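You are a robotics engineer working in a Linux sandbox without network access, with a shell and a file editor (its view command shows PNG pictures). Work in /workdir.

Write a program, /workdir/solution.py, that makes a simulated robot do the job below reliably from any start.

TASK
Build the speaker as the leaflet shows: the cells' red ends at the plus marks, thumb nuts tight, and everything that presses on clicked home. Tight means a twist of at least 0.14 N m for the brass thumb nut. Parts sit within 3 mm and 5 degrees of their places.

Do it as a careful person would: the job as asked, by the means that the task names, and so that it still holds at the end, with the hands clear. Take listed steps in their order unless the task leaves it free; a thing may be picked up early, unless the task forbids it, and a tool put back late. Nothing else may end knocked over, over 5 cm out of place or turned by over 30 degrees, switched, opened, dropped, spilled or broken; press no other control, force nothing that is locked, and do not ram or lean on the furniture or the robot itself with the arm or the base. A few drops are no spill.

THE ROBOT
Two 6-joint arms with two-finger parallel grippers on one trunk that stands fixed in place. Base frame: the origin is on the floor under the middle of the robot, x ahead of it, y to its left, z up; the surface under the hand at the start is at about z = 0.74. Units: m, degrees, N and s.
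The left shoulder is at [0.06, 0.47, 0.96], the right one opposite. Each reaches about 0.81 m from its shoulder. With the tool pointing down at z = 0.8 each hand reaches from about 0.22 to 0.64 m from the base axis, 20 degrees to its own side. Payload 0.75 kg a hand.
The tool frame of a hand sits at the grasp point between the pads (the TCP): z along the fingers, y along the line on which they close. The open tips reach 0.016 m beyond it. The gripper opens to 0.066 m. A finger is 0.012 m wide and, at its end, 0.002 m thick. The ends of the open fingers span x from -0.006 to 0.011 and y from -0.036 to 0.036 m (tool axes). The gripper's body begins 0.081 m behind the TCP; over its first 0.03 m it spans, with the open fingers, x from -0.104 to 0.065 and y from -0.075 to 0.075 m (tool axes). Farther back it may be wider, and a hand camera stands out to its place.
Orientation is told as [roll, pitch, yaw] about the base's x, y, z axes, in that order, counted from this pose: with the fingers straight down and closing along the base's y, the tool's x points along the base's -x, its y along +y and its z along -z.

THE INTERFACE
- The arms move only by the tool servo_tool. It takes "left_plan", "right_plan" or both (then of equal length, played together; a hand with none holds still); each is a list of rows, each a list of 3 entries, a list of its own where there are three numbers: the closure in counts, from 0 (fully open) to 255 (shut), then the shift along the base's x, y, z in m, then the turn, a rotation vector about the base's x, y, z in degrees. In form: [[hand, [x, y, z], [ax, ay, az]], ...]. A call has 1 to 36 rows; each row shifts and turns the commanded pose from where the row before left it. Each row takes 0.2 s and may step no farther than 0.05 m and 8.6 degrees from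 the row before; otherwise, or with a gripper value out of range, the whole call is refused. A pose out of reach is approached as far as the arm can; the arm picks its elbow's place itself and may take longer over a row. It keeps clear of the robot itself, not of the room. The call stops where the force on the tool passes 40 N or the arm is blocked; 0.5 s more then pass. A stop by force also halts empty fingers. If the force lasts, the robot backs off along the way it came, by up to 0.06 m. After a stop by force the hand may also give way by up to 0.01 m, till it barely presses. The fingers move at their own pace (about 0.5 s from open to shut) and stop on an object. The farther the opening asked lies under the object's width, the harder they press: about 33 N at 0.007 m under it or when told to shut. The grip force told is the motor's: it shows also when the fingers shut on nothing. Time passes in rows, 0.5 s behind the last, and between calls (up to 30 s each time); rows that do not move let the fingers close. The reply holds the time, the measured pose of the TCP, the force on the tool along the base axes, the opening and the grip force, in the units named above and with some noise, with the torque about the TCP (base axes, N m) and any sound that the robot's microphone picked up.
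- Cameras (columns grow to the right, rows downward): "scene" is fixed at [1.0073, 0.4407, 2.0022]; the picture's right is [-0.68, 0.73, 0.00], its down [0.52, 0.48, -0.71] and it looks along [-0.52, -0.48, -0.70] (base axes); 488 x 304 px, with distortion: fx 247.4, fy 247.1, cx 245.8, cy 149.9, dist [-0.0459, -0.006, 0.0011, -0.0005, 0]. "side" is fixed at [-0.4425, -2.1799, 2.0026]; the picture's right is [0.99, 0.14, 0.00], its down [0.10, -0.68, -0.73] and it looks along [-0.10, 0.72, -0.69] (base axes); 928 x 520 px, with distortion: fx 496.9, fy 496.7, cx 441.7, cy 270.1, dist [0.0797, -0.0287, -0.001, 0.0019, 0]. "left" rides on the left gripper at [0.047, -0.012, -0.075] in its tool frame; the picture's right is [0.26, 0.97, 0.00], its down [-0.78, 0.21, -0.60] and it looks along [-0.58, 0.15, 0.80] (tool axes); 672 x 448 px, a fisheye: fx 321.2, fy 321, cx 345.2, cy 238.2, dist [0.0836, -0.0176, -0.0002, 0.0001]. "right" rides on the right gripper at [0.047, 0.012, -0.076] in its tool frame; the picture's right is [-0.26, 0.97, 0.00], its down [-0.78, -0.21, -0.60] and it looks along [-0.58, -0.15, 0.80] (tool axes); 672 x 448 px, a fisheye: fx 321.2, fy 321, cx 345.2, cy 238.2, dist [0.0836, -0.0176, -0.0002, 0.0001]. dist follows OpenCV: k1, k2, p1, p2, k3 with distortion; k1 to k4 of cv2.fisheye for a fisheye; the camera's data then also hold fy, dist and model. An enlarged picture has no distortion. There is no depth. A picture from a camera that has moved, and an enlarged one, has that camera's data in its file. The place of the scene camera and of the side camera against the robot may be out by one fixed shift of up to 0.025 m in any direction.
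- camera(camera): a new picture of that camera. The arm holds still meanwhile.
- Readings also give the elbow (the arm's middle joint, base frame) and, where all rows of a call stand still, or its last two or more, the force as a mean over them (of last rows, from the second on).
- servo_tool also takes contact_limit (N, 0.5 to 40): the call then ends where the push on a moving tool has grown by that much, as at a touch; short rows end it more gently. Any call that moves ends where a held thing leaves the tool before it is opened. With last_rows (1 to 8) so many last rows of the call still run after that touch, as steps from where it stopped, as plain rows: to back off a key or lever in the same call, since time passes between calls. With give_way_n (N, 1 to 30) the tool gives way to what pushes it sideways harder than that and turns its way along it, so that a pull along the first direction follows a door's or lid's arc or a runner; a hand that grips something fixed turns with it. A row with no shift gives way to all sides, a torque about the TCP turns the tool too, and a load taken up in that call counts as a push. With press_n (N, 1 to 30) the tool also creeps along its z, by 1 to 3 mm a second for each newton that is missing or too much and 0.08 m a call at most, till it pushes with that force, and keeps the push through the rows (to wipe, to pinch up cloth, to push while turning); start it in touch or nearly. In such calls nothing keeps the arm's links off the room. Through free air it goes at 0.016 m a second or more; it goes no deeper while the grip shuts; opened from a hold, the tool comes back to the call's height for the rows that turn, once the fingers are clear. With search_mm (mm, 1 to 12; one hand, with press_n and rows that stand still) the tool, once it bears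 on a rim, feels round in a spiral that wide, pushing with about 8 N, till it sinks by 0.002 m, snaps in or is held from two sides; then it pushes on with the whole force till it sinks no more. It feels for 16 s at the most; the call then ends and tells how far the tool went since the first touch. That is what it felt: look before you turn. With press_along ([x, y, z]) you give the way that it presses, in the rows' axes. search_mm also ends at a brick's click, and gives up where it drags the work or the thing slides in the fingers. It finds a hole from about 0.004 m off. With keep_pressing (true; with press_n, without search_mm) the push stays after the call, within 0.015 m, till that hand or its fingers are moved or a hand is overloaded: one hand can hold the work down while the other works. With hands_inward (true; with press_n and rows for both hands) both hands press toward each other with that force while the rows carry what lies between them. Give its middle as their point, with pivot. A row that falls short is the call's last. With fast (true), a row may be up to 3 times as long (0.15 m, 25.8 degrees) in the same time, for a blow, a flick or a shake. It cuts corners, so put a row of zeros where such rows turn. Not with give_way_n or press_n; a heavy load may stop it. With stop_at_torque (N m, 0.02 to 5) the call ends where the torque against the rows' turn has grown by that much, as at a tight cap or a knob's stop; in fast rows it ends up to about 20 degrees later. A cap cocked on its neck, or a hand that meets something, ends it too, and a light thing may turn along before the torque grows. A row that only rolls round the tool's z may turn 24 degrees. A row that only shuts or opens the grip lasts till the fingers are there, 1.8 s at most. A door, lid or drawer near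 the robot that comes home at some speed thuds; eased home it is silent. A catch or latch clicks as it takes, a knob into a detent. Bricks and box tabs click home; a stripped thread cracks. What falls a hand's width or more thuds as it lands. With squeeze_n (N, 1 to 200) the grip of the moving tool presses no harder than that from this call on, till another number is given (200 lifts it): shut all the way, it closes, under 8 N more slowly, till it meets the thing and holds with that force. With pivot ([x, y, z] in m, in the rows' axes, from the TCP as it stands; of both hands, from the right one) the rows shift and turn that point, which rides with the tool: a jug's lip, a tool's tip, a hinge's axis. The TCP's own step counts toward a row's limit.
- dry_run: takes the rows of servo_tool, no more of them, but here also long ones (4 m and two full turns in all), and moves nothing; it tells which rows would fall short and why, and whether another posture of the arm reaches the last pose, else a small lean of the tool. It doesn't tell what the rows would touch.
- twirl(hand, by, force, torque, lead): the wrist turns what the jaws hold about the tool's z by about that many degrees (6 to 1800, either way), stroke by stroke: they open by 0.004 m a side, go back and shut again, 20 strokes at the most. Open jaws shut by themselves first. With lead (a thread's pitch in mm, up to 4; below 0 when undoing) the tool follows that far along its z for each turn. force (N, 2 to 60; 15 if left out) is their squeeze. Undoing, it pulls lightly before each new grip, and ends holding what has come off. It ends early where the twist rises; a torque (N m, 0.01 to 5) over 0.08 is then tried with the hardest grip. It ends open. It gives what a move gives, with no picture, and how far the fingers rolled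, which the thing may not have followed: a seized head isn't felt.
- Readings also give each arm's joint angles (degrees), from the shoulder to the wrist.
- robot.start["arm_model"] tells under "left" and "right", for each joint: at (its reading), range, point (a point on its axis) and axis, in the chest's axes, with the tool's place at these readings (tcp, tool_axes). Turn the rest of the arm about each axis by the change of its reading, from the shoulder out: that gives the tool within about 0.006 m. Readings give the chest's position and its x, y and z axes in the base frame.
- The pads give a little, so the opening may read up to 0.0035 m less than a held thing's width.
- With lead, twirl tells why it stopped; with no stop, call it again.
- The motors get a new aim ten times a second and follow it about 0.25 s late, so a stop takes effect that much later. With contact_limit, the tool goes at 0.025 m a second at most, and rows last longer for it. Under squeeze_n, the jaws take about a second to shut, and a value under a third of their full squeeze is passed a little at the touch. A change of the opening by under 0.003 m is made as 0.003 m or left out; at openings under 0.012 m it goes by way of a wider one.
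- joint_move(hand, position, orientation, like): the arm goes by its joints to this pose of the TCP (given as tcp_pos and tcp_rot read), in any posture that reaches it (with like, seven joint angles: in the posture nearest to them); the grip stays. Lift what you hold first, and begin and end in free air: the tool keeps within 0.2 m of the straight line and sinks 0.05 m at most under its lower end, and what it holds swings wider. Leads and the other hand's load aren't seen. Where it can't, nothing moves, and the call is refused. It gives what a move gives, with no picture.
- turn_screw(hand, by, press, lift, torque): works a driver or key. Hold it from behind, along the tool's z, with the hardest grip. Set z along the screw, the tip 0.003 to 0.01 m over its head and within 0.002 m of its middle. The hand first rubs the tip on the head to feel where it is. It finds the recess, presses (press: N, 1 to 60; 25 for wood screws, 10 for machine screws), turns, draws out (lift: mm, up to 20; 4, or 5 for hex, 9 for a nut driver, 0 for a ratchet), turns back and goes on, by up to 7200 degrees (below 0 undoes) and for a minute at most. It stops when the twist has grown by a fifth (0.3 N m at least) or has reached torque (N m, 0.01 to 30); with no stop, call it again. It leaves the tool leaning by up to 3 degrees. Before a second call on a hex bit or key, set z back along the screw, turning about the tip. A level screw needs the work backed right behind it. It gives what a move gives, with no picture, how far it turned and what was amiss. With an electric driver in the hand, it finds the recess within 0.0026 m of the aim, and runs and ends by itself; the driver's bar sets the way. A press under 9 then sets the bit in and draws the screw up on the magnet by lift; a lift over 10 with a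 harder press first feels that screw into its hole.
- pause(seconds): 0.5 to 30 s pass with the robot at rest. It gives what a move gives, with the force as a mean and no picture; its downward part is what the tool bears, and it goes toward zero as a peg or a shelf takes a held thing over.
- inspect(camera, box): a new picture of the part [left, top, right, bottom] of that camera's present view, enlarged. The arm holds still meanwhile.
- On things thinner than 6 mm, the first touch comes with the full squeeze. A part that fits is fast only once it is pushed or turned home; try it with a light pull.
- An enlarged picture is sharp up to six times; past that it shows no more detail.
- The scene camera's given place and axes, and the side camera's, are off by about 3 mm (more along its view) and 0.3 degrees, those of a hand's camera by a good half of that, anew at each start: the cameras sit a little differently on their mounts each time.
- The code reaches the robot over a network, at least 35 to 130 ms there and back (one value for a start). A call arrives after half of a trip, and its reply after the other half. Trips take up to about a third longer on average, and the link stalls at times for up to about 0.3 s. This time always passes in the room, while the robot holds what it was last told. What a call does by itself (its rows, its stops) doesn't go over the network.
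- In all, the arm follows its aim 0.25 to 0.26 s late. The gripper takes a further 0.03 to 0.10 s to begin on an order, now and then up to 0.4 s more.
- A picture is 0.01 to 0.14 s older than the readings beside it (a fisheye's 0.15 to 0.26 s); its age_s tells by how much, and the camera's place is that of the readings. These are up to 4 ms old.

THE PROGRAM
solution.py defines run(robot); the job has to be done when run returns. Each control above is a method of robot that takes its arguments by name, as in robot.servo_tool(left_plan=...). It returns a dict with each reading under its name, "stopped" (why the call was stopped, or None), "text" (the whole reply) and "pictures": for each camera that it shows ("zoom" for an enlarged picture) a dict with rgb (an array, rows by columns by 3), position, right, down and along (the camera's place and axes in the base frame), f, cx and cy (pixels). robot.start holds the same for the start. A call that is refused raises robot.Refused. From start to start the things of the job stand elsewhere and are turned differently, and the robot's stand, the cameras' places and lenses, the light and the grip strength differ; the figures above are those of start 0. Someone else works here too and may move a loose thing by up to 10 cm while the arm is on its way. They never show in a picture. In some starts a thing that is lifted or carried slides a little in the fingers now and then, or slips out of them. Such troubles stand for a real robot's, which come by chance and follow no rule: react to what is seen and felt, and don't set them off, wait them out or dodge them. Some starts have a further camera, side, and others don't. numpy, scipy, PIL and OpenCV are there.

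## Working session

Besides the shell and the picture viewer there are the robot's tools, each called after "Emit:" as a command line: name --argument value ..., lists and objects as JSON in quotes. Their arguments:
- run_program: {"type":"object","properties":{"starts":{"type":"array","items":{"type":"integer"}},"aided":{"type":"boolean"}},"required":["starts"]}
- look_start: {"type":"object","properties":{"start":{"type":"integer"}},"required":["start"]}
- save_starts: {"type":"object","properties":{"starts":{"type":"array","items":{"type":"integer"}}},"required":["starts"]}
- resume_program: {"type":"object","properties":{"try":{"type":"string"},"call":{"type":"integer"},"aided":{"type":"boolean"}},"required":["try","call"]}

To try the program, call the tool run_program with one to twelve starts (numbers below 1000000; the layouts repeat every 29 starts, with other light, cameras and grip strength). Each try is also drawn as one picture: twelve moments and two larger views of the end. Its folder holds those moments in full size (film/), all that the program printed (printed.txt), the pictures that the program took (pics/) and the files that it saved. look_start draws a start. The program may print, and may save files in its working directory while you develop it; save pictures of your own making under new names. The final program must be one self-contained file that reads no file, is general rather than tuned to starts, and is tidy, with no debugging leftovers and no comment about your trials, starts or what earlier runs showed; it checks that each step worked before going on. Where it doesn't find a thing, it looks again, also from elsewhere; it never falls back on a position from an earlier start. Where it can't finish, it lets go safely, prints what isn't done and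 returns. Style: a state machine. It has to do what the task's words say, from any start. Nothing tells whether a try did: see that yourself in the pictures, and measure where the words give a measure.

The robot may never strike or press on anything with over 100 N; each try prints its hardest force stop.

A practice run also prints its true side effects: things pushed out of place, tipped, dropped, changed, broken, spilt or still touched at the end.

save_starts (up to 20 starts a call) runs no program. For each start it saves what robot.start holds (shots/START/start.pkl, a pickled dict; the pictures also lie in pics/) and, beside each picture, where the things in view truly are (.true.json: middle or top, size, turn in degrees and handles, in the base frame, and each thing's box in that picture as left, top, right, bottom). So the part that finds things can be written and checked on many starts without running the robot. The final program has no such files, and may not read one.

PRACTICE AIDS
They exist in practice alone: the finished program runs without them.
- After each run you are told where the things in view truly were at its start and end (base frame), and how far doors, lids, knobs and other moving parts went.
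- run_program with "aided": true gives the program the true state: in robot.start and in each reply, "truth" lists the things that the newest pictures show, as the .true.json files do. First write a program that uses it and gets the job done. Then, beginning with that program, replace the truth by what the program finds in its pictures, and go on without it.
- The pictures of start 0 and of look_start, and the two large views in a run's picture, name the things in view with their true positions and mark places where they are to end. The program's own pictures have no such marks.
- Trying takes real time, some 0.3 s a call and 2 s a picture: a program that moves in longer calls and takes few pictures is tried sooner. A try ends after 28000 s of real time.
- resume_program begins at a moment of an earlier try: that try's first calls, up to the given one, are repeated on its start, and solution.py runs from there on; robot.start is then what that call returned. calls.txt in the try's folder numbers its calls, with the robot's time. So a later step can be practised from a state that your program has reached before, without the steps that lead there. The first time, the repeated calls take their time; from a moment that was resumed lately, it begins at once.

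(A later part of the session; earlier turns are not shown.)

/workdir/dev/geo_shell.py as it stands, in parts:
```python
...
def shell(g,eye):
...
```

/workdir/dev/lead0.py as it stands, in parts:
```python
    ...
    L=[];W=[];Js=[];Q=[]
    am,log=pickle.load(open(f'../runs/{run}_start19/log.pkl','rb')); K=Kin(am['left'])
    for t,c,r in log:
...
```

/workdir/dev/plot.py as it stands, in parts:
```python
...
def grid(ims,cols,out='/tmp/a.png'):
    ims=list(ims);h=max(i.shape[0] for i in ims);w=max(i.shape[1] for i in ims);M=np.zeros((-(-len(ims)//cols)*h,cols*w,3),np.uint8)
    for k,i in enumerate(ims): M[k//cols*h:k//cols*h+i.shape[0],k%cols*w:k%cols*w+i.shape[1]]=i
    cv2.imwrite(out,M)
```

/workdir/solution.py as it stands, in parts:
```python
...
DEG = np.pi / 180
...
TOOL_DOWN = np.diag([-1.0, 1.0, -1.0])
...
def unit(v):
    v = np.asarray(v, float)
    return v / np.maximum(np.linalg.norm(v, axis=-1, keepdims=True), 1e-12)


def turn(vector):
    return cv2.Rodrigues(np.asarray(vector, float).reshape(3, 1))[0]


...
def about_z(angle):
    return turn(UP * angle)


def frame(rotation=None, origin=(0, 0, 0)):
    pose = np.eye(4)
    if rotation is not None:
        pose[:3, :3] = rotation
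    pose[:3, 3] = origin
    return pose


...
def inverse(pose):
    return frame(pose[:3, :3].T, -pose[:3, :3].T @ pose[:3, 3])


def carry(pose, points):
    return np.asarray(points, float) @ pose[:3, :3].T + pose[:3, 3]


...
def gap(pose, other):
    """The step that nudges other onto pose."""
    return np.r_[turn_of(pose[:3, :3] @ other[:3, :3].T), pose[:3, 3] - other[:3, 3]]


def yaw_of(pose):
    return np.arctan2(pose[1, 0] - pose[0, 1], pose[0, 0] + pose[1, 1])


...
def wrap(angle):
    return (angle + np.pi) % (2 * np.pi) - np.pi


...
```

```bash
cd /workdir
cat > src/c_arm.py <<'E'


# ---------------------------------------------------------------- arms

OPEN_WIDTH = 0.066
PLAY = np.array([0.22, 0.70, 0.25, 0.35, 0.30, 0.20]) * DEG
TURNING_JOINTS = [0, 1, 3, 4, 5, 6]


def tool_pose(point, heading, lean=0.0):
    """Fingers down, closing across the heading, and leaning so that they point along it."""
    return frame(about_z(heading) @ turn((0, -lean, 0)) @ TOOL_DOWN, point)


def camera_pose(picture):
    axes = np.array([picture["right"], picture["down"], picture["along"]], float).T
    return frame(Rotation.from_matrix(axes).as_matrix(), picture["position"])


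class Arm:
    """One arm with its camera. Poses are true ones: the readings plus what the camera has shown to be amiss."""

    def __init__(self, robot, side, start):
        self.robot, self.side = robot, side
        model, chest = start["arm_model"][side], np.round(start["chest position"], 3)
        self.model_angles = np.array(model["at"])[TURNING_JOINTS] * DEG
        self.limits = np.array(model["range"])[TURNING_JOINTS] * DEG
        self.axes = unit(np.array(model["axis"])[TURNING_JOINTS])
        self.pivots = np.array(model["point"])[TURNING_JOINTS] + chest
        self.model_tool = frame(Rotation.from_matrix(np.array(model["tool_axes"]).T).as_matrix(), model["tcp"] + chest)
        self.shoulder, elbow, wrist = self.pivots[[1, 2, 4]]
        self.span = np.linalg.norm(elbow - self.shoulder) + np.linalg.norm(wrist - elbow)
        self.hand_length = np.linalg.norm(self.model_tool[:3, 3] - wrist)
        self.offsets = np.zeros(6)
        self.sag = np.zeros(6)
        self.closure = 0
        self.take(start)
        self.aim = self.joints.copy()
        self.lens = {key: start["pictures"][side][key] for key in ("f", "cx", "cy", "dist")}
        self.lens["size"] = start["pictures"][side]["rgb"].shape[1::-1]
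        self.given_mount = inverse(self.forward(self.joints)[0]) @ camera_pose(start["pictures"][side])
        self.mount = self.given_mount.copy()

    def forward(self, angles):
        """The tool's pose at these joint angles, and how it turns and shifts with each."""
        link, axes, pivots = np.eye(4), [], []
        for axis, pivot, angle in zip(self.axes, self.pivots, angles - self.model_angles):
            axes.append(link[:3, :3] @ axis)
            pivots.append(carry(link, pivot))
            rotation = turn(axis * angle)
            link = link @ frame(rotation, pivot - rotation @ pivot)
        pose, axes = link @ self.model_tool, np.array(axes)
        return pose, np.vstack([axes.T, np.cross(axes, pose[:3, 3] - np.array(pivots)).T])

    def solve(self, pose, angles=None):
        """Joint angles for a pose, elbow up."""
        if angles is None:
            bearing = self.bearing(self.wrist_of(pose))
            heading = yaw_of(pose[:3, :3] @ TOOL_DOWN)
            angles = np.array([-bearing, 0.4, 1.4, 0.0, 1.3, wrap(heading - bearing)])
        for _ in range(40):
            reached, jacobian = self.forward(angles)
            step = np.linalg.solve(jacobian.T @ jacobian + 1e-7 * np.eye(6), jacobian.T @ gap(pose, reached))
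            angles = angles + step * min(1.0, 0.3 / max(np.abs(step).max(), 1e-9))
            angles[2] = max(angles[2], 4 * DEG)
            if np.abs(step).max() < 1e-6:
                break
        return angles

    def wrist_of(self, pose):
        return pose[..., :3, 3] - self.hand_length * pose[..., :3, 2]

    def bearing(self, point):
        return np.arctan2(point[..., 1] - self.shoulder[1], point[..., 0] - self.shoulder[0])

    def spare_reach(self, pose):
        return self.span - np.linalg.norm(self.wrist_of(pose) - self.shoulder, axis=-1)

    def take(self, reply):
        self.reply = reply
        rotation = Rotation.from_euler("xyz", reply[self.side + "_tcp_rot"], degrees=True).as_matrix()
        read = frame(rotation @ TOOL_DOWN, reply[self.side + "_tcp_pos"])
        angles = np.array(reply[self.side + "_joint angles"])[TURNING_JOINTS] * DEG
        pose, jacobian = self.forward(angles)
        weight = np.array([1, 1, 1, 400, 400, 400.0])
        self.joints = angles + np.linalg.solve(jacobian.T @ (jacobian * weight[:, None]) + np.eye(6),
                                               jacobian.T @ (weight * gap(read, pose)))
        self.opening = reply[self.side + "_opening"]
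        self.force = np.array(reply[self.side + "_force"])

    @property
    def pose(self):
        return self.forward(self.joints + self.offsets)[0]

    def play(self, aims, rests=1, **options):
        """Sends the motors through these commanded poses, one to a row."""
        last, rows = self.forward(self.aim)[0], []
        for aim in aims:
            step = gap(aim, last)
            rows.append([self.closure, step[3:].tolist(), (step[:3] / DEG).tolist()])
            last = aim
        rows += [[self.closure, [0, 0, 0], [0, 0, 0]]] * rests
        for first in range(0, len(rows), 36):
            self.take(self.robot.servo_tool(**{self.side + "_plan": rows[first:first + 36]}, **options))
            if self.reply["stopped"]:
                self.aim = self.joints + self.sag
                return False
        return True

    def drive(self, aim, pace=0.03, rests=1, **options):
        """Takes the motors' aim to these joint angles, with the wrist going straight."""
        first, last = self.forward(self.aim)[0], self.forward(aim)[0]
        swing = np.linalg.norm(gap(last, first)[:3]) + np.abs(aim - self.aim)[3:].max()
        count = int(max(np.linalg.norm(last[:3, 3] - first[:3, 3]) / pace, swing / (9 * DEG))) + 1
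        while True:
            aims = []
            for share in np.arange(1, count + 1) / count:
                rotation = self.forward(self.aim + share * (aim - self.aim))[0][:3, :3]
                wrist = (1 - share) * self.wrist_of(first) + share * self.wrist_of(last)
                aims.append(frame(rotation, wrist + self.hand_length * rotation[:, 2]))
            steps = np.array([gap(b, a) for a, b in zip([first] + aims, aims)])
            if np.linalg.norm(steps[:, :3], axis=1).max() < 8 * DEG and np.linalg.norm(steps[:, 3:], axis=1).max() < 0.045:
                break
            count += 1
        if self.play(aims, rests, **options):
            self.aim = aim
            return True
        return False

    def move(self, goal, pace=0.03, rests=1, **options):
        """One move to a pose. Each joint is sent past its place by the play that its friction leaves."""
        before = self.joints
        wanted = self.solve(goal) - self.offsets
        way = np.clip((wanted - before) / (0.06 * DEG), -1, 1)
        done = self.drive(wanted + self.sag + way * PLAY, pace, rests, **options)
        lead = self.aim - self.joints
        moved = np.abs(self.joints - before) > 0.1 * DEG
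        seen = np.where(moved, lead - np.sign(self.joints - before) * PLAY, np.clip(self.sag, lead - PLAY, lead + PLAY))
        self.sag += 0.7 * (seen - self.sag)
        return done

    def set_opening(self, width, **options):
        self.closure = int(np.clip(round(255 * (1 - width / OPEN_WIDTH)), 0, 255))
        self.play([], 3, **options)

    def snap(self, points):
        """An enlarged picture that takes in these points of the camera's frame."""
        lens = self.lens
        pixels = cv2.fisheye.distortPoints((points[:, :2] / np.maximum(points[:, 2:], 0.01))[None],
                                           np.array([[lens["f"], 0, lens["cx"]], [0, lens["f"], lens["cy"]], [0, 0, 1]]),
                                           np.array(lens["dist"], float))[0]
        middle, half = (pixels.max(0) + pixels.min(0)) / 2, np.maximum(np.ptp(pixels, axis=0) / 2, 45)
        low = np.clip(middle - half, (60, 0), np.array(lens["size"]) - 100)
        high = np.clip(middle + half, low + 40, np.array(lens["size"]) - (60, 0))
        box = [int(v) for v in (*low, *high)]
        return self.robot.inspect(camera=self.side, box=box)["pictures"]["zoom"]
E
cat > build.sh <<'E'
#!/bin/bash
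cd /workdir; cat src/*.py "$@" > solution.py; python3 -m py_compile solution.py && wc -l solution.py
E
chmod +x build.sh
cat > dev/run_collect.py <<'E'


import pickle
def run(robot):
    st=robot.start; A={s:Arm(robot,s,st) for s in('left','right')}; log=[]; T={}
    def note(r):
        for t in r.get('truth',[]) if not isinstance(r.get('truth'),dict) else r['truth']['things']:
            if 'centre' in t and not any(np.allclose(t['centre'],u['centre'],atol=.004) for u in T.setdefault(t['name'],[])): T[t['name']].append(t)
    note(st)
    def shot(a,tag,pts,local=False):
        pts=np.array(pts,float); Q=carry(inverse(a.mount if local else a.pose@a.mount),pts); p=a.snap(Q)
        log.append(dict(tag=tag,side=a.side,q=a.joints.copy(),opening=a.opening,pic=p))
    def cube(c,h): return np.array(c)+np.array([[i,j,k] for i in(-1,1) for j in(-1,1) for k in(-1,1)])*h
    def view(a,target,dist,lean,dh=0,off=20):
        h=a.bearing(np.array(target))+dh*DEG
        while True:
            P=tool_pose((0,0,0),h,lean*DEG); los=P[:3,:3]@np.array([-np.sin((37-off)*DEG),0,np.cos((37-off)*DEG)])
            P[:3,3]=target-dist*los-P[:3,:3]@a.mount[:3,3]
            if a.spare_reach(P)>.015: break
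            lean+=2
        a.move(P,rests=4)
        if a.reply['stopped']: print(a.reply['stopped'])
    home={s:tool_pose((.36,.42*k,.98),0) for s,k in(('left',1),('right',-1))}
    for s,a in A.items(): a.move(home[s],rests=4)
    for s,a in A.items():
        for w in(.066,.04,.02,0,.066):
            a.set_opening(w); a.play([],3); shot(a,'finger',cube((0,0,.005),(.012,max(w/2+.012,.02),.015)),True)
            if w in(.066,0): log.append(dict(tag='fish',side=s,q=a.joints.copy(),opening=a.opening,pic=robot.camera(camera=s)['pictures'][s]))
    for s,a in A.items():
        for y in(.15,.35):
            a.move(tool_pose((.42,y*(1 if s=='left' else -1),1.0),0,0*DEG),rests=4); r=robot.camera(camera=s); note(r)
            log.append(dict(tag='fish',side=s,q=a.joints.copy(),opening=a.opening,pic=r['pictures'][s]))
        a.move(home[s])
    def box(t):
        return carry(frame(about_z(t['yaw']*DEG),t['centre']),cube((0,0,0),np.array(t['size'])/2+.015))
    for s,a in A.items():
        for n in('speaker shell','speaker front panel')[:2 if s=='left' else 1]:
            t=T[n][0]
            for dist,lean,dh in((.33,0,0),(.26,20,0),(.22,0,40),(.22,0,-40),(.20,-10,0),(.20,25,20),(.3,10,90)):
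                view(a,np.array(t['centre']),dist,lean,dh); shot(a,n,box(t))
        for n in (('amplifier board','lithium cell','brass thumb nut') if s=='left' else ('speaker driver','round grille','tweeter','volume knob','green button cap','white button cap')):
            if n not in T: print('no',n); continue
            t=T[n][0]; big=n=='amplifier board'
            for dist,lean,dh in(((.17,0,0),(.17,10,70),(.17,10,-70),(.16,30,0)) if big else ((.15,0,0),(.15,35,0))):
                view(a,np.array(t['centre']),dist,lean,dh,15); shot(a,n,box(t))
        a.move(home[s])
    pickle.dump(({k:v for k,v in st.items() if k!='truth'},T,log),open('log.pkl','wb'))
E
./build.sh dev/run_collect.py
```

```text
282 solution.py
```

Emit:
run_program --starts '[19,7]' --aided true

```text
start 19: the simulator could not run this start; take another

start 7: the simulator could not run this start; take another
```

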